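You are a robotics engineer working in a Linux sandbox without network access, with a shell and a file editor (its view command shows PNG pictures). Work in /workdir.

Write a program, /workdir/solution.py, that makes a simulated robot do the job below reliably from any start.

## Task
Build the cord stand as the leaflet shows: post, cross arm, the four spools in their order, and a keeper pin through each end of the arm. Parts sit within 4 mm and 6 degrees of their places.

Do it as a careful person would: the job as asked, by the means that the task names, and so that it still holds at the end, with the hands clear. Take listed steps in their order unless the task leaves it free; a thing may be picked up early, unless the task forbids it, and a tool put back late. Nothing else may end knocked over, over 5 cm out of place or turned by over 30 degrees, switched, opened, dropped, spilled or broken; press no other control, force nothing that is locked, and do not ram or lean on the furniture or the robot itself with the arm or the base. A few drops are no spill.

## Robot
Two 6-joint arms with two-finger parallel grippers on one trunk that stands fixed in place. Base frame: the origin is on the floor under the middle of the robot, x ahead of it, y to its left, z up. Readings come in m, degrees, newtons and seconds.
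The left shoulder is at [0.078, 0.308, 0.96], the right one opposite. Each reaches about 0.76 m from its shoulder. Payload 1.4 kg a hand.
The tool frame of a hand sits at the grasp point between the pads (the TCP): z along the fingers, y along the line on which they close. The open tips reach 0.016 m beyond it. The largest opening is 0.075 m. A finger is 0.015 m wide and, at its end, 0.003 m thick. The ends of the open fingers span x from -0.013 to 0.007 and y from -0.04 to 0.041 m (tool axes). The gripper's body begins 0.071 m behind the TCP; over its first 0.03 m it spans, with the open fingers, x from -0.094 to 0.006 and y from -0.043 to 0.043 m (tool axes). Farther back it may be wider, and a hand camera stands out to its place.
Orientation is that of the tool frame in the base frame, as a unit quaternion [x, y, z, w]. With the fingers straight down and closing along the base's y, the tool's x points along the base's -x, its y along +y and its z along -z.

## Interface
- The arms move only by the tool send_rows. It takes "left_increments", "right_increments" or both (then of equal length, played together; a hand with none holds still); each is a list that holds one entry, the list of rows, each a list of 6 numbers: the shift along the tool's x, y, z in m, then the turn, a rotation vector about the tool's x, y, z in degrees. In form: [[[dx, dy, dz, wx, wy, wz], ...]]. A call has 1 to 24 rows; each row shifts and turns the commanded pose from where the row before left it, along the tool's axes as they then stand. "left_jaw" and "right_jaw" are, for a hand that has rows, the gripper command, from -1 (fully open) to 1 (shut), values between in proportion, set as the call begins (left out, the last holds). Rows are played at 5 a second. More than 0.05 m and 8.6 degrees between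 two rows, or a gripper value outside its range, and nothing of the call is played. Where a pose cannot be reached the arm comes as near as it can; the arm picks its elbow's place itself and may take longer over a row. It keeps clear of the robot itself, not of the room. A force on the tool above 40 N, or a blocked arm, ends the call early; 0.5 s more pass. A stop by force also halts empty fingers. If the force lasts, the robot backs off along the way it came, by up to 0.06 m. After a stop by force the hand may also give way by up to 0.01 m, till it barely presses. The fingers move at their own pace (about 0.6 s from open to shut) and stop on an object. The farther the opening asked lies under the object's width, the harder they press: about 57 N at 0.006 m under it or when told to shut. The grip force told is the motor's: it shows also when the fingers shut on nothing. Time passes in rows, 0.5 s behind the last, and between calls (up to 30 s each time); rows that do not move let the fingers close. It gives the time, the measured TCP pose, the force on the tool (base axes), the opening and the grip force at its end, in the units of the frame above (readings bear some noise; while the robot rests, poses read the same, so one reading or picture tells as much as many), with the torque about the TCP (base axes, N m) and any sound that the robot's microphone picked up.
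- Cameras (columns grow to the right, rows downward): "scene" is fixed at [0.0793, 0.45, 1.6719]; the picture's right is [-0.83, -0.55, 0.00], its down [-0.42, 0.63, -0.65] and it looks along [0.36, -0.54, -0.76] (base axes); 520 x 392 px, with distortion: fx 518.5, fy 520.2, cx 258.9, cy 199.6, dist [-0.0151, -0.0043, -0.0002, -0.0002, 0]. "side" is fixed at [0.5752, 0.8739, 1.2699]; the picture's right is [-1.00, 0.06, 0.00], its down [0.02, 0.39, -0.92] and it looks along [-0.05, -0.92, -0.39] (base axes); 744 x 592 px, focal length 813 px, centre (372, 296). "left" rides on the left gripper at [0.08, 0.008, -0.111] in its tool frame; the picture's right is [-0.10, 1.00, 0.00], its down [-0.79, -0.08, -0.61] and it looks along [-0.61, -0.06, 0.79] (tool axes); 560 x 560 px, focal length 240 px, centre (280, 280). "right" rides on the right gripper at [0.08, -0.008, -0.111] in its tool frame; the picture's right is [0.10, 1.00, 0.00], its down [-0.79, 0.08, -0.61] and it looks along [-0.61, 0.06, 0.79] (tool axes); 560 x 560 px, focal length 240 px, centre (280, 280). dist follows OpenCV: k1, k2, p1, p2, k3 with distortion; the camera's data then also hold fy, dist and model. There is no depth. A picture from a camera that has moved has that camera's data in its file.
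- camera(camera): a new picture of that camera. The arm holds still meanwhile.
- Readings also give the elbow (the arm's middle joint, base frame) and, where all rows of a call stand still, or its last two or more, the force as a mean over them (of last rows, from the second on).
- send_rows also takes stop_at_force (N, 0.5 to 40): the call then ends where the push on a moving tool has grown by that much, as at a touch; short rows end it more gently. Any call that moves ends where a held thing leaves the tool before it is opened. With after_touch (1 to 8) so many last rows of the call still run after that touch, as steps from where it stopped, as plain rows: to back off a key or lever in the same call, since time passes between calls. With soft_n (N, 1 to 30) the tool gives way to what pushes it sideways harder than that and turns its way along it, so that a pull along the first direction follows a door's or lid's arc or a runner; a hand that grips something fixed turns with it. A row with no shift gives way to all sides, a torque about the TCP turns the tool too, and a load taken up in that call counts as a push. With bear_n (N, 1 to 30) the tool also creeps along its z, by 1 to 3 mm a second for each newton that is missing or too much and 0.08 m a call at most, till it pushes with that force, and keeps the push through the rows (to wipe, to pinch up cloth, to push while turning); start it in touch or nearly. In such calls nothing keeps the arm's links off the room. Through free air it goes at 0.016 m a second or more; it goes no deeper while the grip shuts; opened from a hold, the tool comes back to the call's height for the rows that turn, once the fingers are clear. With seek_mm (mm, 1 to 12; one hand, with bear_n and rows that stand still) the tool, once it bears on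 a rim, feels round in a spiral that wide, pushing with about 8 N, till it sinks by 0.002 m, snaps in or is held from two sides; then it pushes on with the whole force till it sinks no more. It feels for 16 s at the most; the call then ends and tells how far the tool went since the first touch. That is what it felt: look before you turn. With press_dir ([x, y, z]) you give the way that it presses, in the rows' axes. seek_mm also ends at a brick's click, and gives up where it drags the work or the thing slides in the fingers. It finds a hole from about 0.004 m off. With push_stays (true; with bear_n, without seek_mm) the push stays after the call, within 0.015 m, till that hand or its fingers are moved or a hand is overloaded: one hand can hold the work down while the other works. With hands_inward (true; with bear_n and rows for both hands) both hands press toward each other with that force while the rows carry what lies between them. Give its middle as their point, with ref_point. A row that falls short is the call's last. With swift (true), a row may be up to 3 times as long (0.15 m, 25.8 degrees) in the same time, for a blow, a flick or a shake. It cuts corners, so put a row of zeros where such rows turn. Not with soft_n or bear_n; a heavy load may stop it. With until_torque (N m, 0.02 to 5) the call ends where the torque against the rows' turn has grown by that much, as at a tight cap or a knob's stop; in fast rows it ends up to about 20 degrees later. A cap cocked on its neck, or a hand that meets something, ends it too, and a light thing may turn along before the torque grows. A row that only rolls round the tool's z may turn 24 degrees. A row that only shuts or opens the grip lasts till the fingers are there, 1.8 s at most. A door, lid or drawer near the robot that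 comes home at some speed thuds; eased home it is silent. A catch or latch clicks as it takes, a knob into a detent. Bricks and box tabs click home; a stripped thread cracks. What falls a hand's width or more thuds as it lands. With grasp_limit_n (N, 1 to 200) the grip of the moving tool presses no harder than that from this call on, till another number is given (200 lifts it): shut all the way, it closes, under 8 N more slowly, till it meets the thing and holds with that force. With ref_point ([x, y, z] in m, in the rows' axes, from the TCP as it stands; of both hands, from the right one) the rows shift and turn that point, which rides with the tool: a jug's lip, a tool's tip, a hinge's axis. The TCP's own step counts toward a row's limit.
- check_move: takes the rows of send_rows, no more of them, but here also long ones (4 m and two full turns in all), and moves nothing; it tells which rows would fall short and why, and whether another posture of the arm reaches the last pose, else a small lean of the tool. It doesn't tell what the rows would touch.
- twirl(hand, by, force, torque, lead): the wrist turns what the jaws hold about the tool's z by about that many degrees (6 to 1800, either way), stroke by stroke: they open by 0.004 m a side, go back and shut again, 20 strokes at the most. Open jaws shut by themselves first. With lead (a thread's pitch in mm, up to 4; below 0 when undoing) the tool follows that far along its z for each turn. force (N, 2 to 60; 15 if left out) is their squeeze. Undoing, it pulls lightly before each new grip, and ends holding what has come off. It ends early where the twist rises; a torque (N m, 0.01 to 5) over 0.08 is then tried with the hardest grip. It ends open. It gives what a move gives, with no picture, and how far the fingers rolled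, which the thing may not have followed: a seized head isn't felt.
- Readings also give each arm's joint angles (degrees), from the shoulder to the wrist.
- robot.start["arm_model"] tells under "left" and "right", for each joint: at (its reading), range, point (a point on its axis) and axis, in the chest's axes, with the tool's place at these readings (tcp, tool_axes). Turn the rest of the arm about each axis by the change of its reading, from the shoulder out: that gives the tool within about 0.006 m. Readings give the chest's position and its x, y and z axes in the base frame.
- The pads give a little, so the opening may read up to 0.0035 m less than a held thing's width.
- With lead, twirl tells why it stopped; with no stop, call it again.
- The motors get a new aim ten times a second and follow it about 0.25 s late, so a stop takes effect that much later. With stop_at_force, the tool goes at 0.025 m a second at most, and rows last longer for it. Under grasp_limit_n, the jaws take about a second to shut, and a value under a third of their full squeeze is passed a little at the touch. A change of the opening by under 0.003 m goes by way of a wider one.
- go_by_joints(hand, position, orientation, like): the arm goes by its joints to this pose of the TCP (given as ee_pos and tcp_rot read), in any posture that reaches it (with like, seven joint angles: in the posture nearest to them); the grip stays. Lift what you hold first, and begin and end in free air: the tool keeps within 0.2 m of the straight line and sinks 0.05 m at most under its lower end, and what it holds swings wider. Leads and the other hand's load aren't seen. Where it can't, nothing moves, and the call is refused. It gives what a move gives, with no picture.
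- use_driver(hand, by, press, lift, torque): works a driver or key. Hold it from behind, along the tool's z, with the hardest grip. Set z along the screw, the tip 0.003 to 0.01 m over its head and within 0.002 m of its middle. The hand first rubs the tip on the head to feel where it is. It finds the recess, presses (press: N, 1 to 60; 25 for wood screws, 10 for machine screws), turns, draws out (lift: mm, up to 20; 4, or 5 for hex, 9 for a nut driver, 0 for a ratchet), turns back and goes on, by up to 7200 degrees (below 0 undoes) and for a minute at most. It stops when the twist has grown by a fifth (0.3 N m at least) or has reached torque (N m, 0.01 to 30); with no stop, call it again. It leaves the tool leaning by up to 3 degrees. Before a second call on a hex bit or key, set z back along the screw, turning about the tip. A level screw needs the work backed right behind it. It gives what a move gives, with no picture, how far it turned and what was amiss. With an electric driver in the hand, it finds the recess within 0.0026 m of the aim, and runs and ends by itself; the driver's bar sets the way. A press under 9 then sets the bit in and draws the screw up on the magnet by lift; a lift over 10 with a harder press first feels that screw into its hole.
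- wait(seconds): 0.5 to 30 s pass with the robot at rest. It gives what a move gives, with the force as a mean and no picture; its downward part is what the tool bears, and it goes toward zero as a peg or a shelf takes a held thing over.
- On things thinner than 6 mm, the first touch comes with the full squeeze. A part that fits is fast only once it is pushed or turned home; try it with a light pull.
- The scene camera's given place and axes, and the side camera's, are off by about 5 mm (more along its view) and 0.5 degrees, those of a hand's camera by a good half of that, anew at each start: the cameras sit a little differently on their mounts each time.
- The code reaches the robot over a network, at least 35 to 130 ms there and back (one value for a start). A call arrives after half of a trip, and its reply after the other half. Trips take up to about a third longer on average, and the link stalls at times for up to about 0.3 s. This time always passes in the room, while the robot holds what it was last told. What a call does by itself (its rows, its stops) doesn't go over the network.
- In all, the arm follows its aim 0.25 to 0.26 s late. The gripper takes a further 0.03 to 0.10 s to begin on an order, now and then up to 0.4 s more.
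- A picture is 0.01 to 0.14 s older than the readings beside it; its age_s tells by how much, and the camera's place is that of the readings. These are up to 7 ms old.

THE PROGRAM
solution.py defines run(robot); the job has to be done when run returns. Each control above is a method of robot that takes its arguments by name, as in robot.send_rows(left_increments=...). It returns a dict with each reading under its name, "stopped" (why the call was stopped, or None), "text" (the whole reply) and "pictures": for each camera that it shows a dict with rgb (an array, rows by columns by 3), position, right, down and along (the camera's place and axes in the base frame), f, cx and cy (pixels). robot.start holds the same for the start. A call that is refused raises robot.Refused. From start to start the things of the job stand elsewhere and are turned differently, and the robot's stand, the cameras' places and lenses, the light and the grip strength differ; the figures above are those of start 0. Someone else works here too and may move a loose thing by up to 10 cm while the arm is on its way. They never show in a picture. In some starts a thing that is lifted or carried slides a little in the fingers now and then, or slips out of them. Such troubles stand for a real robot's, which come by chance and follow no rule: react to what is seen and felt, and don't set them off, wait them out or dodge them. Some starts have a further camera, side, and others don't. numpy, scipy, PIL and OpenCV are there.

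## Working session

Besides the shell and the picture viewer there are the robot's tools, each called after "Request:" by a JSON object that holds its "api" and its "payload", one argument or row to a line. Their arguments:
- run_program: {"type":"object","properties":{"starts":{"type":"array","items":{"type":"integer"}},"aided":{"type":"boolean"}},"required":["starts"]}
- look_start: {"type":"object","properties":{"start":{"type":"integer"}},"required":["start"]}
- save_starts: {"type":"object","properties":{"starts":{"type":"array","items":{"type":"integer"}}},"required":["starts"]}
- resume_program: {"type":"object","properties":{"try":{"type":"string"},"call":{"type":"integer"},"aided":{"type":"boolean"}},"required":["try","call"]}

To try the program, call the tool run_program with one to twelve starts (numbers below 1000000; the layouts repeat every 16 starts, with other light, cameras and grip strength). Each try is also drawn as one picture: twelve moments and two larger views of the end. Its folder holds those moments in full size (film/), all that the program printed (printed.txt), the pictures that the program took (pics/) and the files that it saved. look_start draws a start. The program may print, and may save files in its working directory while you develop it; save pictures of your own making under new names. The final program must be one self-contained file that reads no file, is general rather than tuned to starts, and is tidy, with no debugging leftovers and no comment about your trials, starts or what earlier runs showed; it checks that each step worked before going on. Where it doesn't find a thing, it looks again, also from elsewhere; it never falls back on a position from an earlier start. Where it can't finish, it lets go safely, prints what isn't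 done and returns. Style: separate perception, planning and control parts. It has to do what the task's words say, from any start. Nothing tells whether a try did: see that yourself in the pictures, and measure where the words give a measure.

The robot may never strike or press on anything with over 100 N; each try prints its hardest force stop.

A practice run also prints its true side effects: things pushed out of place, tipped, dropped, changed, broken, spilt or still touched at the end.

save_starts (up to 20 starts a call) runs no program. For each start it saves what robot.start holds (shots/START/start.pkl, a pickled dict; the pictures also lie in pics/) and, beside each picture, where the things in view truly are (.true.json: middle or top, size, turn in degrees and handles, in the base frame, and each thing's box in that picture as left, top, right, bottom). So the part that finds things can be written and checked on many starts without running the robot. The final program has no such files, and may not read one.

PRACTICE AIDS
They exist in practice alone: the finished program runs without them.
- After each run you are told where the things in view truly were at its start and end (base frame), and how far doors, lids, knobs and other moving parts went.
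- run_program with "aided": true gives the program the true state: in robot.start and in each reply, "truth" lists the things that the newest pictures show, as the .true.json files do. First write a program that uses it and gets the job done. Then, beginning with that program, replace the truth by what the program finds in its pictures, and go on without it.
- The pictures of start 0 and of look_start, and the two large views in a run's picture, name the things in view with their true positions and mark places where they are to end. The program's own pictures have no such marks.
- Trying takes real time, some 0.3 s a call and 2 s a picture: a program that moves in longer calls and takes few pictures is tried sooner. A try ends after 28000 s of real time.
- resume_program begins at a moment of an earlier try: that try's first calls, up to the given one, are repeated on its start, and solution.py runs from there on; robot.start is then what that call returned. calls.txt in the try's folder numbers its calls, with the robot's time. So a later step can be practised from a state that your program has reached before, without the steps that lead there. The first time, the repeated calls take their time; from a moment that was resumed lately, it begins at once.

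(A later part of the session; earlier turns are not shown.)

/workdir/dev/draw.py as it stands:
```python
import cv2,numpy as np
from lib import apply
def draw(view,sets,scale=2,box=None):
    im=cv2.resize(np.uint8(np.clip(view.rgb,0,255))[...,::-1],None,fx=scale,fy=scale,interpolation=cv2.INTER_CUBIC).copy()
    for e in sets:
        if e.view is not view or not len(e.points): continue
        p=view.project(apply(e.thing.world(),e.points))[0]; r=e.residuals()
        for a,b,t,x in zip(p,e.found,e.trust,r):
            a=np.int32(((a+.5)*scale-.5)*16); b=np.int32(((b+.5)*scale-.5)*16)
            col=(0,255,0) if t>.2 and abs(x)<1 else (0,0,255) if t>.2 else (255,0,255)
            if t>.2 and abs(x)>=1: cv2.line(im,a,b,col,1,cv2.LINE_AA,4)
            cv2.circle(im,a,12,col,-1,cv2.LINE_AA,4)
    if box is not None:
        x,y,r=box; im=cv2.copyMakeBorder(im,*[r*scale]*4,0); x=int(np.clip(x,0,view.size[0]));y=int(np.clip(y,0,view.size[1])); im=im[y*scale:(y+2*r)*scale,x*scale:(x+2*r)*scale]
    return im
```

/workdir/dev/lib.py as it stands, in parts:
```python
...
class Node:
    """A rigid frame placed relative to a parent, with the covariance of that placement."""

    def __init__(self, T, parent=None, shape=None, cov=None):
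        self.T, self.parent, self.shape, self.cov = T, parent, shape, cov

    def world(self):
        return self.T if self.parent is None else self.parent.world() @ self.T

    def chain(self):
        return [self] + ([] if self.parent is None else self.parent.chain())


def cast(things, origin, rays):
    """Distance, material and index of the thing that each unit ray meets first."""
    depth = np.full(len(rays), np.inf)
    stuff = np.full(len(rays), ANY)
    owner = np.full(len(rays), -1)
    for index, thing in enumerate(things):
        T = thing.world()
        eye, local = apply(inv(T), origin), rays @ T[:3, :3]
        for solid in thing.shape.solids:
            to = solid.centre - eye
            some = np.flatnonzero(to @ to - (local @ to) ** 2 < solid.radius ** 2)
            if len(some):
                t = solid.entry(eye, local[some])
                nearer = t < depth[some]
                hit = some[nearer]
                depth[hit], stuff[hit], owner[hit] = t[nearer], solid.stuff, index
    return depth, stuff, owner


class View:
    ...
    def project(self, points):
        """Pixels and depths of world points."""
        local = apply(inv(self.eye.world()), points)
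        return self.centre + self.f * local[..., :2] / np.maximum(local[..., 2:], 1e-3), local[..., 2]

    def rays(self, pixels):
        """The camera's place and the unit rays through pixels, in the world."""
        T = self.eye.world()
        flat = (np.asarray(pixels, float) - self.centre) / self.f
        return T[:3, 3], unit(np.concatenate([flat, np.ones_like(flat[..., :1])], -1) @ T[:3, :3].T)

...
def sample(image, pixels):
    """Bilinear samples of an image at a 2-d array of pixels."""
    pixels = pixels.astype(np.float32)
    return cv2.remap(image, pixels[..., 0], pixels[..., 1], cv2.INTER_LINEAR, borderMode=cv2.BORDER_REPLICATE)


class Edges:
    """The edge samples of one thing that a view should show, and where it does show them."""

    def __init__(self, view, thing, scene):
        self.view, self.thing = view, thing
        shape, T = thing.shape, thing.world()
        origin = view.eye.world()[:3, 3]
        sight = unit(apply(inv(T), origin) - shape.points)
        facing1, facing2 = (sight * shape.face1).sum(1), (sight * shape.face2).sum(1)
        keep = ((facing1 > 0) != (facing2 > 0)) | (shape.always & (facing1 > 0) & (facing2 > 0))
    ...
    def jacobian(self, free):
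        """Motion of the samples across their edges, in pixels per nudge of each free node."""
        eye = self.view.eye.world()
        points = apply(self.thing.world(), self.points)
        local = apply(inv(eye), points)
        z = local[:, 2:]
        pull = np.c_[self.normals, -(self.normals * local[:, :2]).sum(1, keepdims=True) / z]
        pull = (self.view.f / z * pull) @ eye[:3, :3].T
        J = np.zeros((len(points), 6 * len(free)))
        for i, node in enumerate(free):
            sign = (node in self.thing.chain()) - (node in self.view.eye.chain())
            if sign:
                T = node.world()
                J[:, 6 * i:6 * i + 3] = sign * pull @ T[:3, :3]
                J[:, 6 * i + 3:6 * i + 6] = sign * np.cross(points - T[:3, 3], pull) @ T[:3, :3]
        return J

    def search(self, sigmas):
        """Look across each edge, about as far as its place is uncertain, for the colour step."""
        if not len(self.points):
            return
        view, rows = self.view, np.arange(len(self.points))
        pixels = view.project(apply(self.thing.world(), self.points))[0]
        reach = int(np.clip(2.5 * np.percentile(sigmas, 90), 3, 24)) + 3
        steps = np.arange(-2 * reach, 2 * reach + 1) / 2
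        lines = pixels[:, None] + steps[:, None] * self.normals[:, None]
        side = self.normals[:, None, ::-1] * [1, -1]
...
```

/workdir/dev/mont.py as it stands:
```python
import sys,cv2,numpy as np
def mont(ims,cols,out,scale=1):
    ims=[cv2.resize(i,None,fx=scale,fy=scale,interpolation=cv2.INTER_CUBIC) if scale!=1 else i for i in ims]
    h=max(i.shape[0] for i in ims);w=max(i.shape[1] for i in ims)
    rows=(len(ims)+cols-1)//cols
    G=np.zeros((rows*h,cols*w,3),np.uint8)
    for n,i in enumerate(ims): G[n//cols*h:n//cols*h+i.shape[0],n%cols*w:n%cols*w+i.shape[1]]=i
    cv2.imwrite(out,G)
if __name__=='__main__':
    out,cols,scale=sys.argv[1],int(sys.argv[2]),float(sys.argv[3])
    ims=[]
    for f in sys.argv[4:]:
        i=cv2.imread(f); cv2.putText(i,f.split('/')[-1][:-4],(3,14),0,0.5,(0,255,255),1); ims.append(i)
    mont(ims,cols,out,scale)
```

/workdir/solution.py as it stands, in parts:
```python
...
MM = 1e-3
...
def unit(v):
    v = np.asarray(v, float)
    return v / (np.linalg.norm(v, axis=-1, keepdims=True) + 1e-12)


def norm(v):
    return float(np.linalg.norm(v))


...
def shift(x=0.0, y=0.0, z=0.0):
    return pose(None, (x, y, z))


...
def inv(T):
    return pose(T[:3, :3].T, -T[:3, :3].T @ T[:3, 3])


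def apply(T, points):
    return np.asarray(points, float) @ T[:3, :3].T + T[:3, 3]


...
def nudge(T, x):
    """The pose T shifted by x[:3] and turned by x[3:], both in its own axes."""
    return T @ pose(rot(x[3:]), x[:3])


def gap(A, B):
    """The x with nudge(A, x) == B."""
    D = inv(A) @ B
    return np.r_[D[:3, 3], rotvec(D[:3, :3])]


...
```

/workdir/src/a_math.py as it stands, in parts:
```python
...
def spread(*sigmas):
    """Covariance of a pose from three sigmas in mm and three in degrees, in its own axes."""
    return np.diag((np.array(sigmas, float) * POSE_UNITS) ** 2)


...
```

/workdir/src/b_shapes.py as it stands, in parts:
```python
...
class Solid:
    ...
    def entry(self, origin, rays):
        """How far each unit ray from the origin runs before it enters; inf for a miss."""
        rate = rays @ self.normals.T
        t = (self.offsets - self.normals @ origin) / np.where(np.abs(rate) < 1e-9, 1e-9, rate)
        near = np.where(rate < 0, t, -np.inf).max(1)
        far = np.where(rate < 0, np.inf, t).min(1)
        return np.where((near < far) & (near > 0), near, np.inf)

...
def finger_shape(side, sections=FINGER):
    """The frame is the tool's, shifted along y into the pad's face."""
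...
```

```bash
cd /workdir/src; cat > c_colour.py <<'EOF'


# ============================================================================
# PERCEPTION
# ============================================================================

_C={TABLE:((200,178,130),.35,.1),BOARD:((88,118,145),.45,.1),WOOD:((175,125,70),.5,.13),PLATE:((75,72,75),.5,.08),STEEL:((150,145,140),.6,.12),HOLE:((25,18,12),.5,.3),YELLOW:((215,170,25),.45,.25),HAND:((40,40,40),.5,.09),
RED:((180,40,35),.45,.25),BLACK:((35,33,33),.5,.08),BLUE:((50,85,175),.45,.18),GREEN:((40,125,50),.45,.22),RED_CORD:((200,110,100),.45,.3),BLACK_CORD:((95,92,88),.7,.07),BLUE_CORD:((120,140,190),.45,.17),GREEN_CORD:((120,175,120),.45,.2)}
def usual_tone(stuff):
    l=np.log(np.array(_C[stuff][0])+10.); return np.array([l.mean(),l[0]-l[1],l[2]-l[1]])
def colour_odds(t,stuff):
    if stuff==ANY: return np.zeros(t.shape[:-1],np.float32)
    c,sl,sc=_C[stuff]; m=usual_tone(stuff); s=np.array([sl,sc,sc])
    d=(((t-m)/s)**2).sum(-1)
    return np.log(np.exp(-d/2)*(0.8*0.5*0.5/s.prod())+0.05).astype(np.float32)
EOF
cat > d_fit.py <<'EOF'


# ----------------------------------------------------------------------------
# Fitting shapes to pictures
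# ----------------------------------------------------------------------------

class Node:
    """A rigid frame placed relative to a parent, with the covariance of that placement."""

    def __init__(self, T, parent=None, shape=None, cov=None):
        self.T, self.parent, self.shape, self.cov = T, parent, shape, cov

    def world(self):
        return self.T if self.parent is None else self.parent.world() @ self.T

    def chain(self):
        return [self] + ([] if self.parent is None else self.parent.chain())

    def hang_on(self, parent):
        """Change the parent and stay in place."""
        T = self.world()
        self.parent, self.T = parent, T if parent is None else inv(parent.world()) @ T


def cast(things, origin, rays):
    """Distance, material and index of the thing that each unit ray meets first."""
    depth = np.full(len(rays), np.inf)
    stuff = np.full(len(rays), ANY)
    owner = np.full(len(rays), -1)
    for index, thing in enumerate(things):
        T = thing.world()
        eye = apply(inv(T), origin)
        to = apply(T, thing.shape.centre) - origin
        near = np.flatnonzero(to @ to - (rays @ to) ** 2 < thing.shape.radius ** 2)
        local = rays[near] @ T[:3, :3]
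        for solid in thing.shape.solids if len(near) else ():
            to = solid.centre - eye
            some = np.flatnonzero(to @ to - (local @ to) ** 2 < solid.radius ** 2)
            if len(some):
                t = solid.entry(eye, local[some])
                nearer = t < depth[near[some]]
                hit = near[some[nearer]]
                depth[hit], stuff[hit], owner[hit] = t[nearer], solid.stuff, index
    return depth, stuff, owner


def sample(image, pixels):
    """Bilinear samples of an image at a 2-d array of pixels."""
    pixels = pixels.astype(np.float32)
    return cv2.remap(image, pixels[..., 0], pixels[..., 1], cv2.INTER_LINEAR, borderMode=cv2.BORDER_REPLICATE)


class View:
    """A picture, the node that carries its camera, and the robot's pieces as they then stood."""

    COARSE = 3

    def __init__(self, picture, eye, robot):
        self.eye, self.robot = eye, robot
        self.f = picture["f"]
        self.centre = np.array([picture["cx"], picture["cy"]]) - 0.5
        rgb = picture["rgb"].astype(np.float32)
        if "dist" in picture:
            lens = np.array([[self.f, 0, self.centre[0]], [0, picture["fy"], self.centre[1]], [0, 0, 1]])
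            square = lens.copy()
            square[1, 1] = self.f
            maps = cv2.initUndistortRectifyMap(lens, np.array(picture["dist"], float), None, square,
                                               rgb.shape[1::-1], cv2.CV_32FC1)
            rgb = cv2.remap(rgb, *maps, cv2.INTER_LINEAR, borderMode=cv2.BORDER_REPLICATE)
        self.rgb = rgb
        self.size = np.array(rgb.shape[1::-1])
        log = np.log(cv2.GaussianBlur(rgb, (0, 0), 0.6) + 10)
        self.tones = np.dstack([log.mean(2), log[..., 0] - log[..., 1], log[..., 2] - log[..., 1]])

    def project(self, points):
        """Pixels and depths of world points."""
        T = self.eye.world()
        local = (points - T[:3, 3]) @ T[:3, :3]
        return self.centre + self.f * local[..., :2] / np.maximum(local[..., 2:], 1e-3), local[..., 2]

    def rays(self, pixels):
        """The camera's place and the unit rays through pixels, in the world."""
        T = self.eye.world()
        flat = (pixels - self.centre) / self.f
        return T[:3, 3], unit(np.concatenate([flat, np.ones_like(flat[..., :1])], -1) @ T[:3, :3].T)

    def inside(self, pixels, border=3):
        return ((pixels >= border) & (pixels <= self.size - 1 - border)).all(-1)

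    def expect(self, things):
        """Per pixel: how far off the nearest of these things and of the robot is, and its material."""
        step = self.COARSE
        grid = np.dstack(np.meshgrid(*[np.arange(step // 2, n + step, step) for n in self.size]))
        depth, stuff, _ = cast(things + self.robot, *self.rays(grid.reshape(-1, 2)))
        return [a.reshape(grid.shape[:2]).repeat(step, 0).repeat(step, 1)[:self.size[1], :self.size[0]]
                for a in (depth, stuff)]

    def balance(self, stuff):
        """Take the light's colour and strength out, by where the table and the board are expected."""
        casts, counts = [], []
        for known in (TABLE, BOARD):
            tones = self.tones[::4, ::4][stuff[::4, ::4] == known]
            tones = tones[colour_odds(tones, known) > colour_odds(tones, TABLE + BOARD - known)]
            tones = tones[norm(tones[:, 1:] - usual_tone(known)[1:]) < 0.33]
            if len(tones) > 30:
                casts.append(np.median(tones, 0) - usual_tone(known))
                counts.append(min(len(tones), 600))
        if casts:
            self.tones -= np.average(casts, 0, counts).astype(np.float32)


class Edges:
    """The edge samples of one thing that a view should show, and where it does show them."""

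    def __init__(self, view, thing, scene):
        self.view, self.thing = view, thing
        shape, T = thing.shape, thing.world()
        origin = view.eye.world()[:3, 3]
        sight = unit(apply(inv(T), origin) - shape.points)
        facing1, facing2 = (sight * shape.face1).sum(1), (sight * shape.face2).sum(1)
        keep = ((facing1 > 0) != (facing2 > 0)) | (shape.sharp & (facing1 > 0) & (facing2 > 0))
        keep &= ~shape.marked | (facing1 > 0.25)
        index = np.flatnonzero(keep)
        pixels, depth = view.project(apply(T, shape.points[index]))
        seen = view.inside(pixels) & (depth > 0.03)
        index, pixels = index[seen], pixels[seen]
        points = shape.points[index]
        along = view.project(apply(T, points + 1e-4 * shape.tangents[index]))[0] - pixels
        outward = view.project(apply(T, points + 1e-4 * shape.out[index]))[0] - pixels
        span = norm(along) * shape.lengths[index] / 1e-4
        normals = unit(along[:, ::-1] * [1, -1])
        normals *= np.where((normals * outward).sum(1) < 0, -1, 1)[:, None]
        rays = view.rays(np.vstack([pixels, pixels - 1.2 * normals, pixels + 2.5 * normals]))[1]
        reach, stuff, owner = (a.reshape(3, -1) for a in cast(scene + view.robot, origin, rays))
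        distance = norm(apply(T, points) - origin)
        own, marked = shape.stuff[index], shape.marked[index]
        good = (reach[0] > distance - 1.5 * MM) & (marked | (stuff[2] != own))
        good &= marked | (reach[2] > distance - 4 * MM) & (reach[1] > distance - 20 * MM)
        good &= ~marked | (owner[2] == owner[0]) | (reach[2] > distance)
        self.index, self.points, self.normals = index[good], points[good], normals[good]
        self.inner, self.outer = own[good], stuff[2][good]
        self.weights = np.minimum(span[good], 8) / 8
        self.found = pixels[good]
        self.trust = np.zeros(len(self.index))

    def residuals(self):
        pixels = self.view.project(apply(self.thing.world(), self.points))[0]
        return ((self.found - pixels) * self.normals).sum(1)

    def jacobian(self, free):
        """Motion of the samples across their edges, in pixels per nudge of each free node."""
        eye = self.view.eye.world()
        points = apply(self.thing.world(), self.points)
        local = apply(inv(eye), points)
        z = local[:, 2:]
        pull = np.c_[self.normals, -(self.normals * local[:, :2]).sum(1, keepdims=True) / z]
        pull = (self.view.f / z * pull) @ eye[:3, :3].T
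        J = np.zeros((len(points), 6 * len(free)))
        for i, node in enumerate(free):
            sign = (node in self.thing.chain()) - (node in self.view.eye.chain())
            if sign:
                T = node.world()
                J[:, 6 * i:6 * i + 3] = sign * pull @ T[:3, :3]
                J[:, 6 * i + 3:6 * i + 6] = sign * np.cross(points - T[:3, 3], pull) @ T[:3, :3]
        return J

    def search(self, sigmas):
        """Look across each edge, about as far as its place is uncertain, for the colour step."""
        if not len(self.points):
            return
        view, rows = self.view, np.arange(len(self.points))
        pixels = view.project(apply(self.thing.world(), self.points))[0]
        reach = int(np.clip(2.5 * np.percentile(sigmas, 90), 3, 24)) + 3
        steps = np.arange(-2 * reach, 2 * reach + 1) / 2
        lines = pixels[:, None] + steps[:, None] * self.normals[:, None]
        side = self.normals[:, None, ::-1] * [1, -1]
        colour = (sample(view.rgb, lines - side) + sample(view.rgb, lines) + sample(view.rgb, lines + side)) / 3
        slope = np.zeros(colour.shape[:2])
        slope[:, 2:-2] = norm(colour[:, 4:] - colour[:, :-4] + colour[:, 3:-1] - colour[:, 1:-3])
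        contrast = slope / (colour.mean(2) + 40)
        tones, match = sample(view.tones, lines), np.zeros_like(slope)
        for stuff in np.union1d(self.inner, self.outer):
            sign = (self.inner == stuff).astype(int) - (self.outer == stuff)
            some = np.flatnonzero(sign)
            match[some] += sign[some, None] * colour_odds(tones[some], stuff)
        match = np.tanh(match / 2)
        step = np.zeros_like(slope)
        step[:, 5:-5] = (match[:, :-10] + match[:, 2:-8] - match[:, 8:-2] - match[:, 10:]) / 4
        peak = np.zeros(slope.shape, bool)
        peak[:, 5:-5] = (slope[:, 5:-5] >= slope[:, 4:-6]) & (slope[:, 5:-5] > slope[:, 6:-4])
        plain = ((self.inner == STEEL) | (self.outer == STEEL))[:, None]
        merit = np.clip(np.where(plain, 0.4 + 0.6 * step, 0.05 + step), 0, 1) * np.clip(contrast / 0.3, 0, 1)
        score = peak * merit * np.exp(-0.5 * (steps / (1.0 + 1.5 * sigmas[:, None])) ** 2)
        best = np.clip(score.argmax(1), 1, len(steps) - 2)
        before, at, after = slope[rows, best - 1], slope[rows, best], slope[rows, best + 1]
        offset = steps[best] + np.clip(0.25 * (after - before) / (2 * at - before - after + 1e-6), -0.25, 0.25)
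        self.found = pixels + offset[:, None] * self.normals
        self.trust = np.where(score[rows, best] > 0.01, merit[rows, best], 0) * view.inside(self.found, 1)


def support(sets, *things):
    """Share of the things' expected outline that was found in its place, and its length in pixels."""
    sets = [edges for edges in sets if edges.thing in things]
    total = sum(edges.weights.sum() for edges in sets)
    agree = sum(edges.weights @ ((np.abs(edges.residuals()) < 1.0) & (edges.trust > 0.2)) for edges in sets)
    return (agree / total if total else 0.0), 8 * total


EDGE_NOISE = 0.6


def fit(views, things, scene, free, rounds=5):
    """Move the free nodes until the things' outlines meet the views; the nodes' covariances are priors.

    Returns the edges as last matched, and the covariance of each free node after the fit.
    """
    means = [node.T.copy() for node in free]
    prior = block_diag(*[np.linalg.inv(node.cov) for node in free])
    doubt = block_diag(*[node.cov for node in free])
    sets, information = [], prior
    for _ in range(rounds):
        sets = [Edges(view, thing, scene) for view in views for thing in things]
        J = np.vstack([edges.jacobian(free) for edges in sets])
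        sigmas = np.sqrt(((J @ doubt) * J).sum(1))
        for edges, part in zip(sets, np.split(sigmas, np.cumsum([len(e.points) for e in sets])[:-1])):
            edges.search(part)
        weights = np.concatenate([edges.weights * edges.trust for edges in sets]) / EDGE_NOISE ** 2
        for scale in (1.0, 0.5, 0.25, 0.12):
            residuals = np.concatenate([edges.residuals() for edges in sets])
            w = weights / (1 + (residuals / (0.5 + scale * sigmas)) ** 2) ** 2
            information = prior + J.T @ (J * w[:, None])
            back = np.concatenate([gap(node.T, mean) for node, mean in zip(free, means)])
            x = np.linalg.solve(information, J.T @ (w * residuals) + prior @ back)
            for node, part in zip(free, x.reshape(-1, 6)):
                node.T = nudge(node.T, part)
        doubt = 0.2 * doubt + np.linalg.inv(information)
    after = np.linalg.inv(information)
    return sets, [after[6 * i:6 * i + 6, 6 * i:6 * i + 6] for i in range(len(free))]


def climb(score, mean, cov, rounds=6, count=200):
    """Random search that narrows down on the best-scoring vector; returns it and its score."""
    random, best = np.random.default_rng(1), mean
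    for _ in range(rounds):
        trials = np.vstack([best, random.multivariate_normal(mean, cov, count, method="eigh")])
        scores = score(trials)
        elite = trials[np.argsort(-scores)[:count // 10]]
        best, mean, cov = elite[0], elite.mean(0), 0.15 * cov + np.cov(elite.T)
    return best, scores.max()
EOF
cd /workdir; cat > dev/build.py <<'EOF'
import glob,sys,os
ROOT=os.path.dirname(os.path.dirname(os.path.abspath(__file__)))
def source(upto='z'): return ''.join(open(f).read() for f in sorted(glob.glob(ROOT+'/src/*.py')) if os.path.basename(f)[0]<=upto)
if __name__=='__main__':
    s=source(); open(ROOT+'/dev/sol.py','w').write(s)
    open(ROOT+'/solution.py','w').write(s+''.join('\n\n'+open(f).read() for f in sys.argv[1:]))
EOF
cat > dev/fing.py <<'EOF'
import sys,pickle,time; sys.path.insert(0,'dev')
from sol import *
from mont import mont
from draw import draw
np.set_printoptions(precision=2,suppress=True,linewidth=200)
F=np.array(FINGER,float)
views=[]
for n in range(16):
    s=pickle.load(open(f'shots/{n}/start.pkl','rb'))
    for h in SIDES:
        tool=Node(np.eye(4)); eye=Node(MOUNTS[h].copy(),tool,cov=spread(3,3,3,.4,.4,.4)); w=s[h+'_grip_width']
        fs=[Node(shift(0,k*w/2,0),tool,FINGER_SHAPES[k]) for k in(1,-1)]
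        v=View(s['pictures'][h],eye,fs+[Node(np.eye(4),tool,PALM)]); v.fs=fs; v.h=h; views.append(v)
par=[(0,3),(1,0),(1,3),(1,1),(2,0),(2,1),(2,2),(2,3),(3,0),(3,1),(3,2),(3,3),(1,2),(0,2)]
for it,sg in enumerate((3,2,1.5,1,.7,.5,.5)):
    F+=np.random.rand(*F.shape)*1e-3
    sh={k:finger_shape(k,F) for k in(1,-1)}; d={k:[] for k in sh}
    for ij in par:
        G=F.copy(); G[ij]+=1e-5
        for k in sh: d[k].append((finger_shape(k,G).points-sh[k].points)/1e-5)
    n=6*len(views)+len(par); blocks=[]; sets=[]
    for i,v in enumerate(views):
        for f,k in zip(v.fs,(1,-1)): f.shape=sh[k]
        if it==0: fit([v],v.fs,[],[v.eye],4)
        for f,k in zip(v.fs,(1,-1)):
            e=Edges(v,f,[]); e.search(np.full(len(e.points),sg*2)); r=e.residuals(); ex=[]; sets.append(e)
            for dd in d[k]:
                p0=e.points; e.points=p0+dd[e.index]*1e-2; ex.append((r-e.residuals())/1e-2); e.points=p0
            blocks.append((np.r_[6*i+np.arange(6),6*len(views)+np.arange(len(par))],np.c_[e.jacobian([v.eye]),np.array(ex).T],r,e.weights*e.trust/.25))
    prior=np.r_[np.tile(1/(np.array([2.5,2.5,2.5,.3,.3,.3])*POSE_UNITS)**2,len(views)),np.full(len(par),1/2.**2)]
    back=np.r_[np.concatenate([gap(v.eye.T,MOUNTS[v.h]) for v in views]),[(np.array(FINGER)-F)[ij] for ij in par]]; x=np.zeros(n)
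    for sc in(2,1,.5):
        H=np.diag(prior); g=prior*back
        for c,J,r,w in blocks:
            ww=w/(1+((r-J@x[c])/(.4+sc*sg))**2)**2; H[np.ix_(c,c)]+=J.T@(J*ww[:,None]); g[c]+=J.T@(ww*r)
        x=np.linalg.solve(H,g)
    for i,v in enumerate(views): v.eye.T=nudge(v.eye.T,x[6*i:6*i+6])
    for j,ij in enumerate(par): F[ij]+=x[6*len(views)+j]
    print(sg,np.median(np.abs(np.concatenate([(r-J@x[c])[w>.3] for c,J,r,w in blocks]))))
print(F)
for h in SIDES:
    X=np.array([gap(MOUNTS[h],v.eye.T)/POSE_UNITS for v in views if v.h==h]); print(h,X.mean(0),X.std(0))
mont([draw(v,sets,3)[660:1200,200:1500] for v in views[:8]],2,'v/a.png',.75)
EOF
sed -i 's/from lib import apply/from sol import apply/' dev/draw.py; python dev/build.py; python dev/fing.py
```

```text
3 0.21353552789232935
2 0.1857217371967216
1.5 0.1661664026980733
1 0.15584467990992787
0.7 0.14583703719309
0.5 0.13482035468636272
0.5 0.1339139048339986
[[-70.   -62.    16.68  15.69]
 [-53.45 -49.89   9.48  20.73]
 [-13.09 -26.35   7.06   6.68]
 [ 14.63  -6.28   5.97   2.62]]
left [-0.4   0.29 -0.97 -0.02 -0.03  0.15] [1.27 1.46 2.26 0.11 0.14 0.12]
right [ 0.25 -1.03  0.61  0.06 -0.   -0.12] [1.08 0.99 2.97 0.1  0.16 0.1 ]
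```

View /workdir/v/a.png

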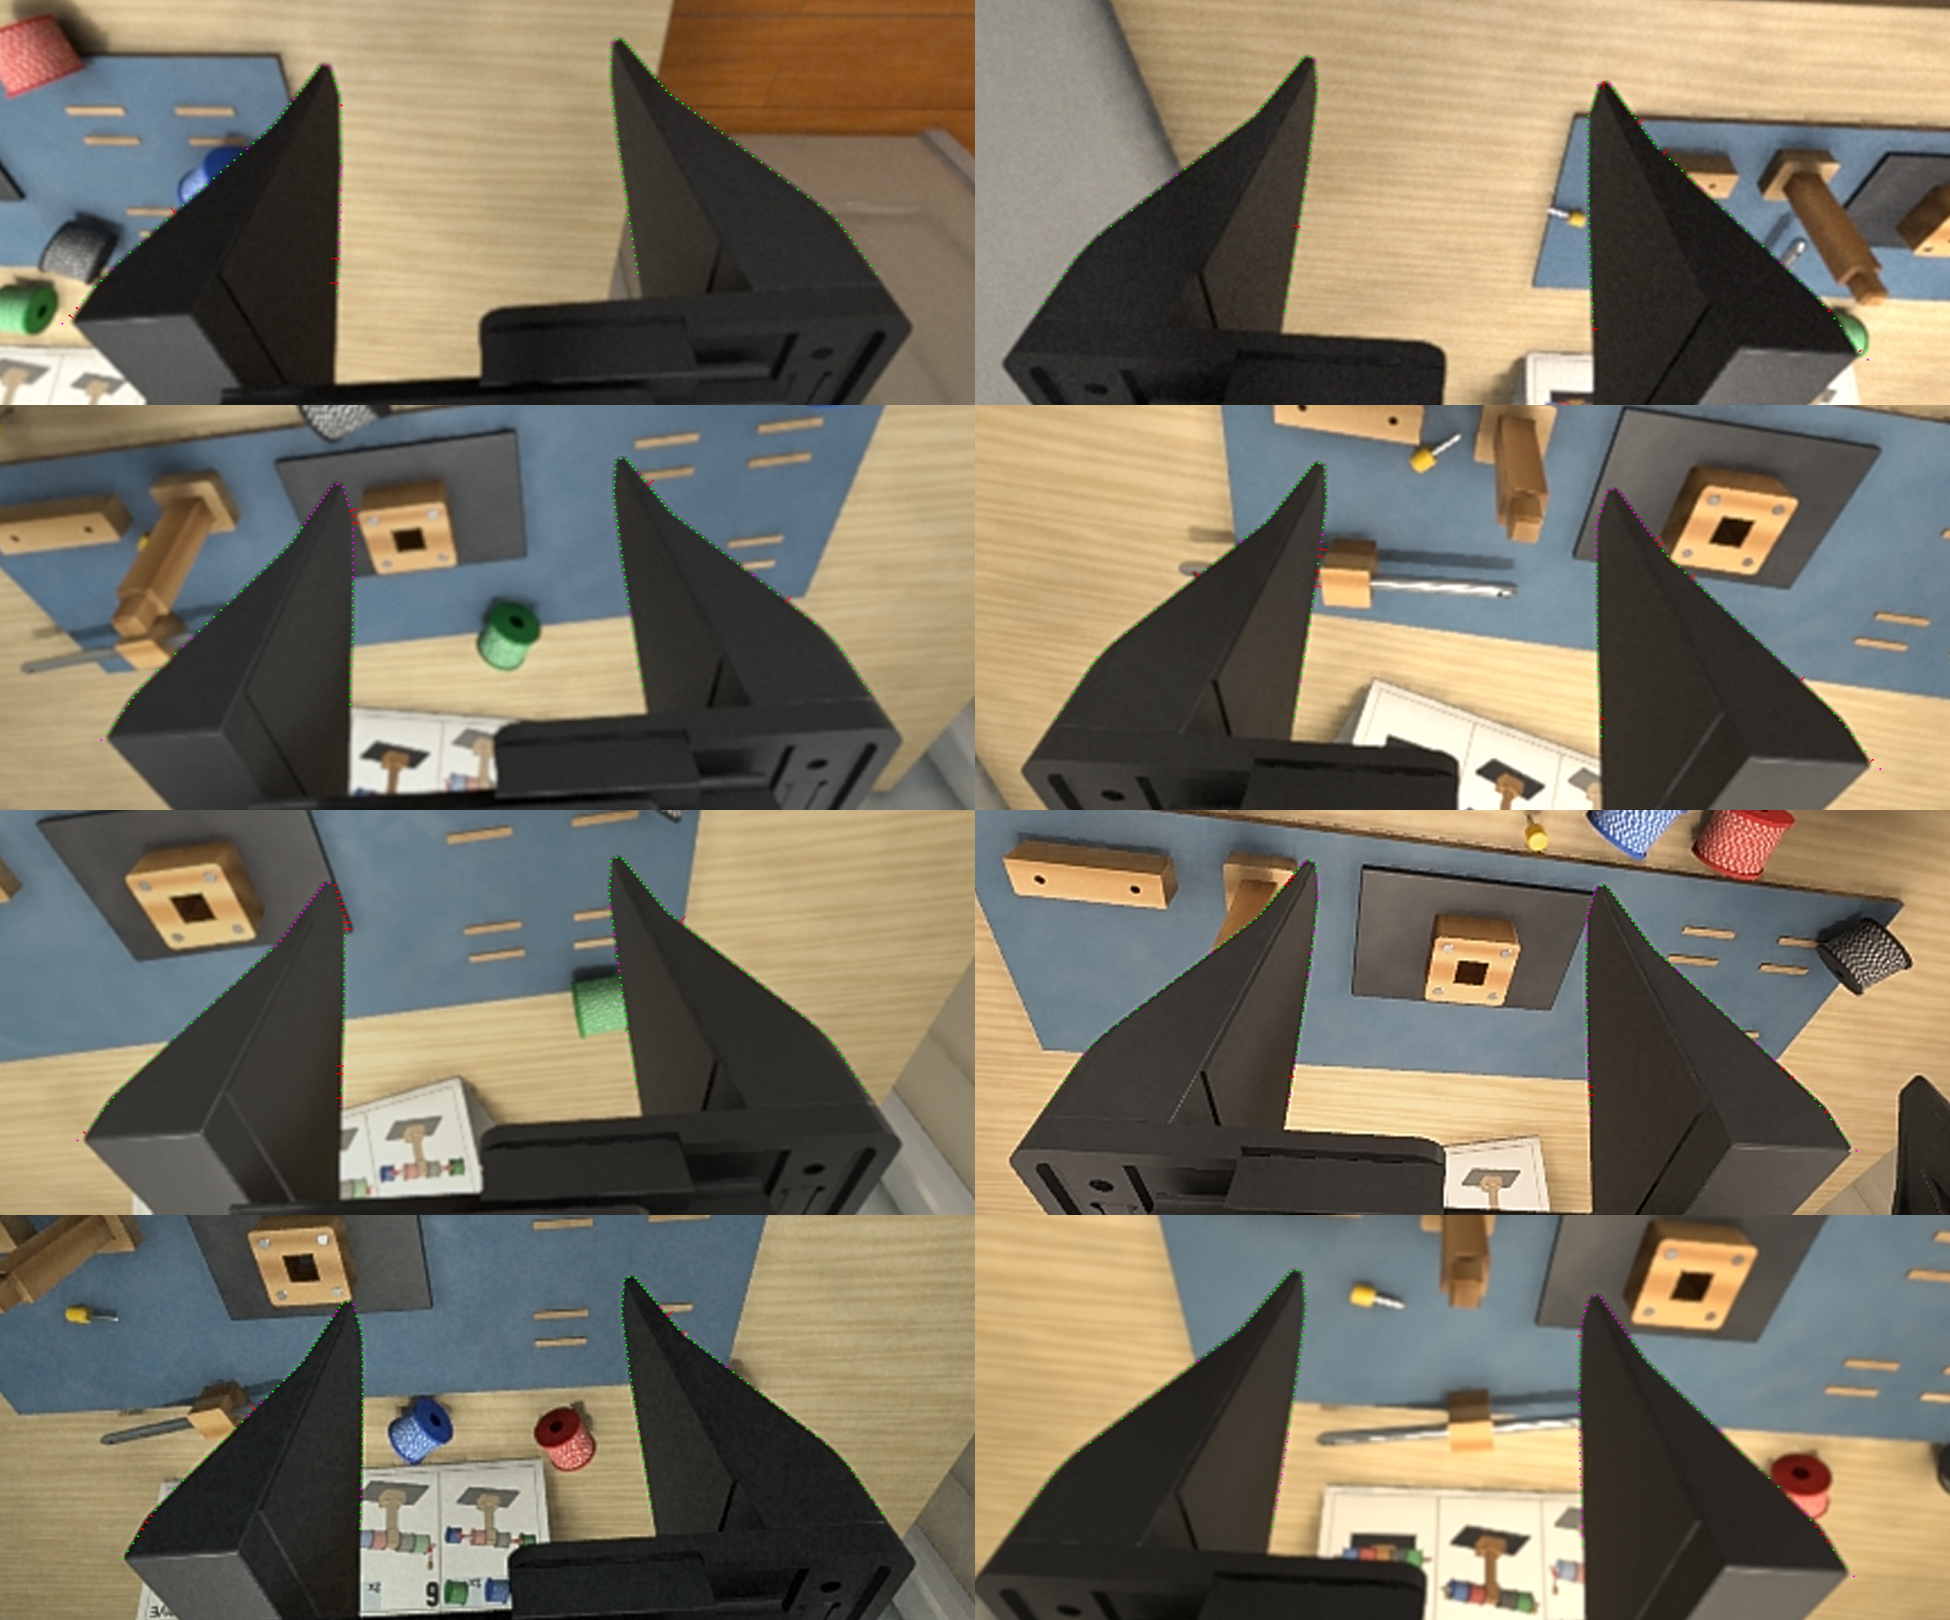

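```bash
cd /workdir; sed -i 's/^F=np.array(FINGER,float)/F=np.array(FINGER,float)/; s/,(1,2),(0,2)\]/,(1,2)]/' dev/fing.py
sed -i 's/^FINGER = .*/FINGER = ((-70, -62, 10.3, 21.5), (-53.5, -49.9, 9.5, 20.7), (-13.1, -26.3, 7.1, 6.7), (14.6, -6.3, 6.0, 2.6))/' src/b_shapes.py; python dev/build.py; python dev/fing.py | tail -7; grep -o '"name": "[a-z ]*leaflet"[^}]*' shots/*/pics/*side.true.json | head -16; for n in $(seq 0 15); do python -c "
import json,glob
d={}
for f in glob.glob('shots/$n/pics/*.true.json'):
    for t in json.load(open(f))['things']: d[(t['name'],tuple(t['centre']))]=t
b=[t for t in d.values() if 'board' in t['name']][0]['centre']
print($n,b[:2],' | '.join('%s %d %d %d y%d t%d'%(t['name'].split()[1 if t['name'][0] in 'kc' else 0][:4],1000*(t['centre'][0]-b[0]),1000*(t['centre'][1]-b[1]),1000*t['centre'][2]-749,t['yaw'],t['tilt']) for k,t in sorted(d.items()) if t['name'].split()[1] not in('work','foot','post')))"; done
```

```text
0.5 0.13290413152461242
[[-70.   -62.    10.3   19.05]
 [-52.81 -49.51   5.8   22.09]
 [-12.79 -27.77   4.11   7.29]
 [ 13.81  -8.18   3.95   2.6 ]]
left [ 0.11  2.28 -0.37 -0.06 -0.14  0.09] [1.41 1.54 2.33 0.1  0.1  0.11]
right [-0.23  0.92  1.21  0.01  0.1  -0.05] [1.17 1.03 3.03 0.09 0.15 0.1 ]
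1 [0.475, -0.025] blac -146 -19 15 y109 t0 | blue -130 282 20 y22 t15 | arm 52 -247 19 y-85 t0 | gree 96 61 24 y-27 t0 | pin -155 -243 10 y45 t0 | pin -51 -196 7 y45 t90 | red -165 121 15 y-125 t0
2 [0.475, 0.025] blac -82 307 25 y139 t4 | blue -169 83 15 y158 t0 | arm -163 -148 10 y100 t0 | gree 114 268 24 y-86 t0 | pin -145 -347 10 y54 t0 | pin -145 23 10 y105 t0 | red -163 162 15 y-2 t0
3 [0.425, 0.025] blac 134 336 19 y-139 t14 | blue 150 57 15 y129 t0 | arm 109 -122 19 y101 t0 | gree -177 -42 15 y-83 t0 | pin -121 -366 10 y-171 t0 | pin 7 -197 7 y-12 t90 | red 172 195 15 y25 t0
4 [0.425, 0.025] blac -142 287 19 y161 t14 | blue -56 145 24 y-162 t0 | arm 130 -110 17 y57 t19 | gree -167 211 15 y117 t0 | pin -172 -291 10 y-71 t0 | pin 13 -108 6 y-76 t90 | red 92 45 24 y83 t0
5 [0.475, -0.125] blac 132 281 19 y-142 t62 | blue -109 354 19 y119 t14 | arm 140 -27 15 y-49 t24 | gree -155 72 15 y-1 t0 | pin -133 -256 10 y-29 t0 | pin -60 -113 7 y112 t90 | red -103 144 24 y-158 t0
6 [0.425, -0.025] blac 133 123 19 y-6 t14 | blue 216 209 15 y-60 t0 | arm 138 -235 16 y-136 t21 | gree -102 194 24 y-66 t0 | pin -109 -254 6 y-141 t90 | pin -35 -184 6 y136 t90 | red -165 37 15 y146 t0
8 [0.425, 0.025] blac -44 130 24 y-102 t0 | blue 174 84 15 y-38 t0 | arm 187 -110 10 y94 t0 | gree -97 208 24 y-117 t0 | pin -161 -297 10 y-76 t0 | pin -20 -240 7 y-164 t90 | red 117 378 15 y-116 t0
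9 [0.425, 0.075] blac -71 381 11 y-69 t90 | blue 157 138 15 y-147 t0 | arm 61 -296 19 y-116 t0 | gree -23 181 25 y114 t114 | pin -125 -262 10 y101 t0 | pin -75 -224 20 y-90 t0 | red 81 312 24 y-23 t0
10 [0.525, 0.075] blac -158 -22 15 y113 t0 | blue 162 122 11 y-109 t90 | arm 95 -124 19 y111 t0 | gree 19 331 22 y-80 t5 | pin -56 -184 6 y107 t90 | pin 52 -308 6 y125 t90 | red 86 221 24 y110 t0
11 [0.525, -0.075] blac 68 176 24 y-22 t0 | blue -28 314 24 y-95 t0 | arm 142 -181 15 y-47 t21 | gree -165 205 15 y68 t0 | pin -168 -299 10 y125 t0 | pin -145 -137 10 y-161 t0 | red -170 117 15 y-137 t0
12 [0.425, 0.075] blac -159 153 15 y-162 t0 | blue 0 182 24 y36 t0 | arm 135 -82 15 y-102 t25 | gree 30 335 24 y176 t0 | pin -125 -289 10 y-175 t0 | pin -61 -198 6 y-151 t90 | red -78 195 24 y-29 t0
13 [0.475, -0.025] blac 11 366 16 y-29 t69 | blue -36 181 24 y-157 t0 | arm 158 -115 10 y-132 t0 | gree 57 395 15 y20 t120 | pin -103 -243 6 y0 t90 | pin -6 -154 6 y-44 t90 | red -214 331 16 y-84 t143
14 [0.425, 0.025] blac -169 155 15 y165 t0 | blue 167 104 15 y174 t0 | arm 145 -92 10 y122 t0 | gree -37 454 16 y9 t89 | pin -95 -205 7 y165 t90 | pin -82 -112 7 y-92 t90 | red -92 320 24 y146 t0
15 [0.425, -0.125] blac -148 87 15 y107 t0 | blue 130 327 19 y172 t15 | arm 143 -211 14 y-54 t19 | gree -126 380 15 y158 t0 | pin -107 -331 6 y171 t90 | pin -42 -145 7 y151 t90 | red 19 299 24 y87 t0Traceback (most recent call last):
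  File "<string>", line 6, in <module>
    b=[t for t in d.values() if 'board' in t['name']][0]['centre']
      ~~~~~~~~~~~~~~~~~~~~~~~~~~~~~~~~~~~~~~~~~~~~~~~^^^
IndexError: list index out of range
Traceback (most recent call last):
  File "<string>", line 6, in <module>
    b=[t for t in d.values() if 'board' in t['name']][0]['centre']
      ~~~~~~~~~~~~~~~~~~~~~~~~~~~~~~~~~~~~~~~~~~~~~~~^^^
IndexError: list index out of range
```

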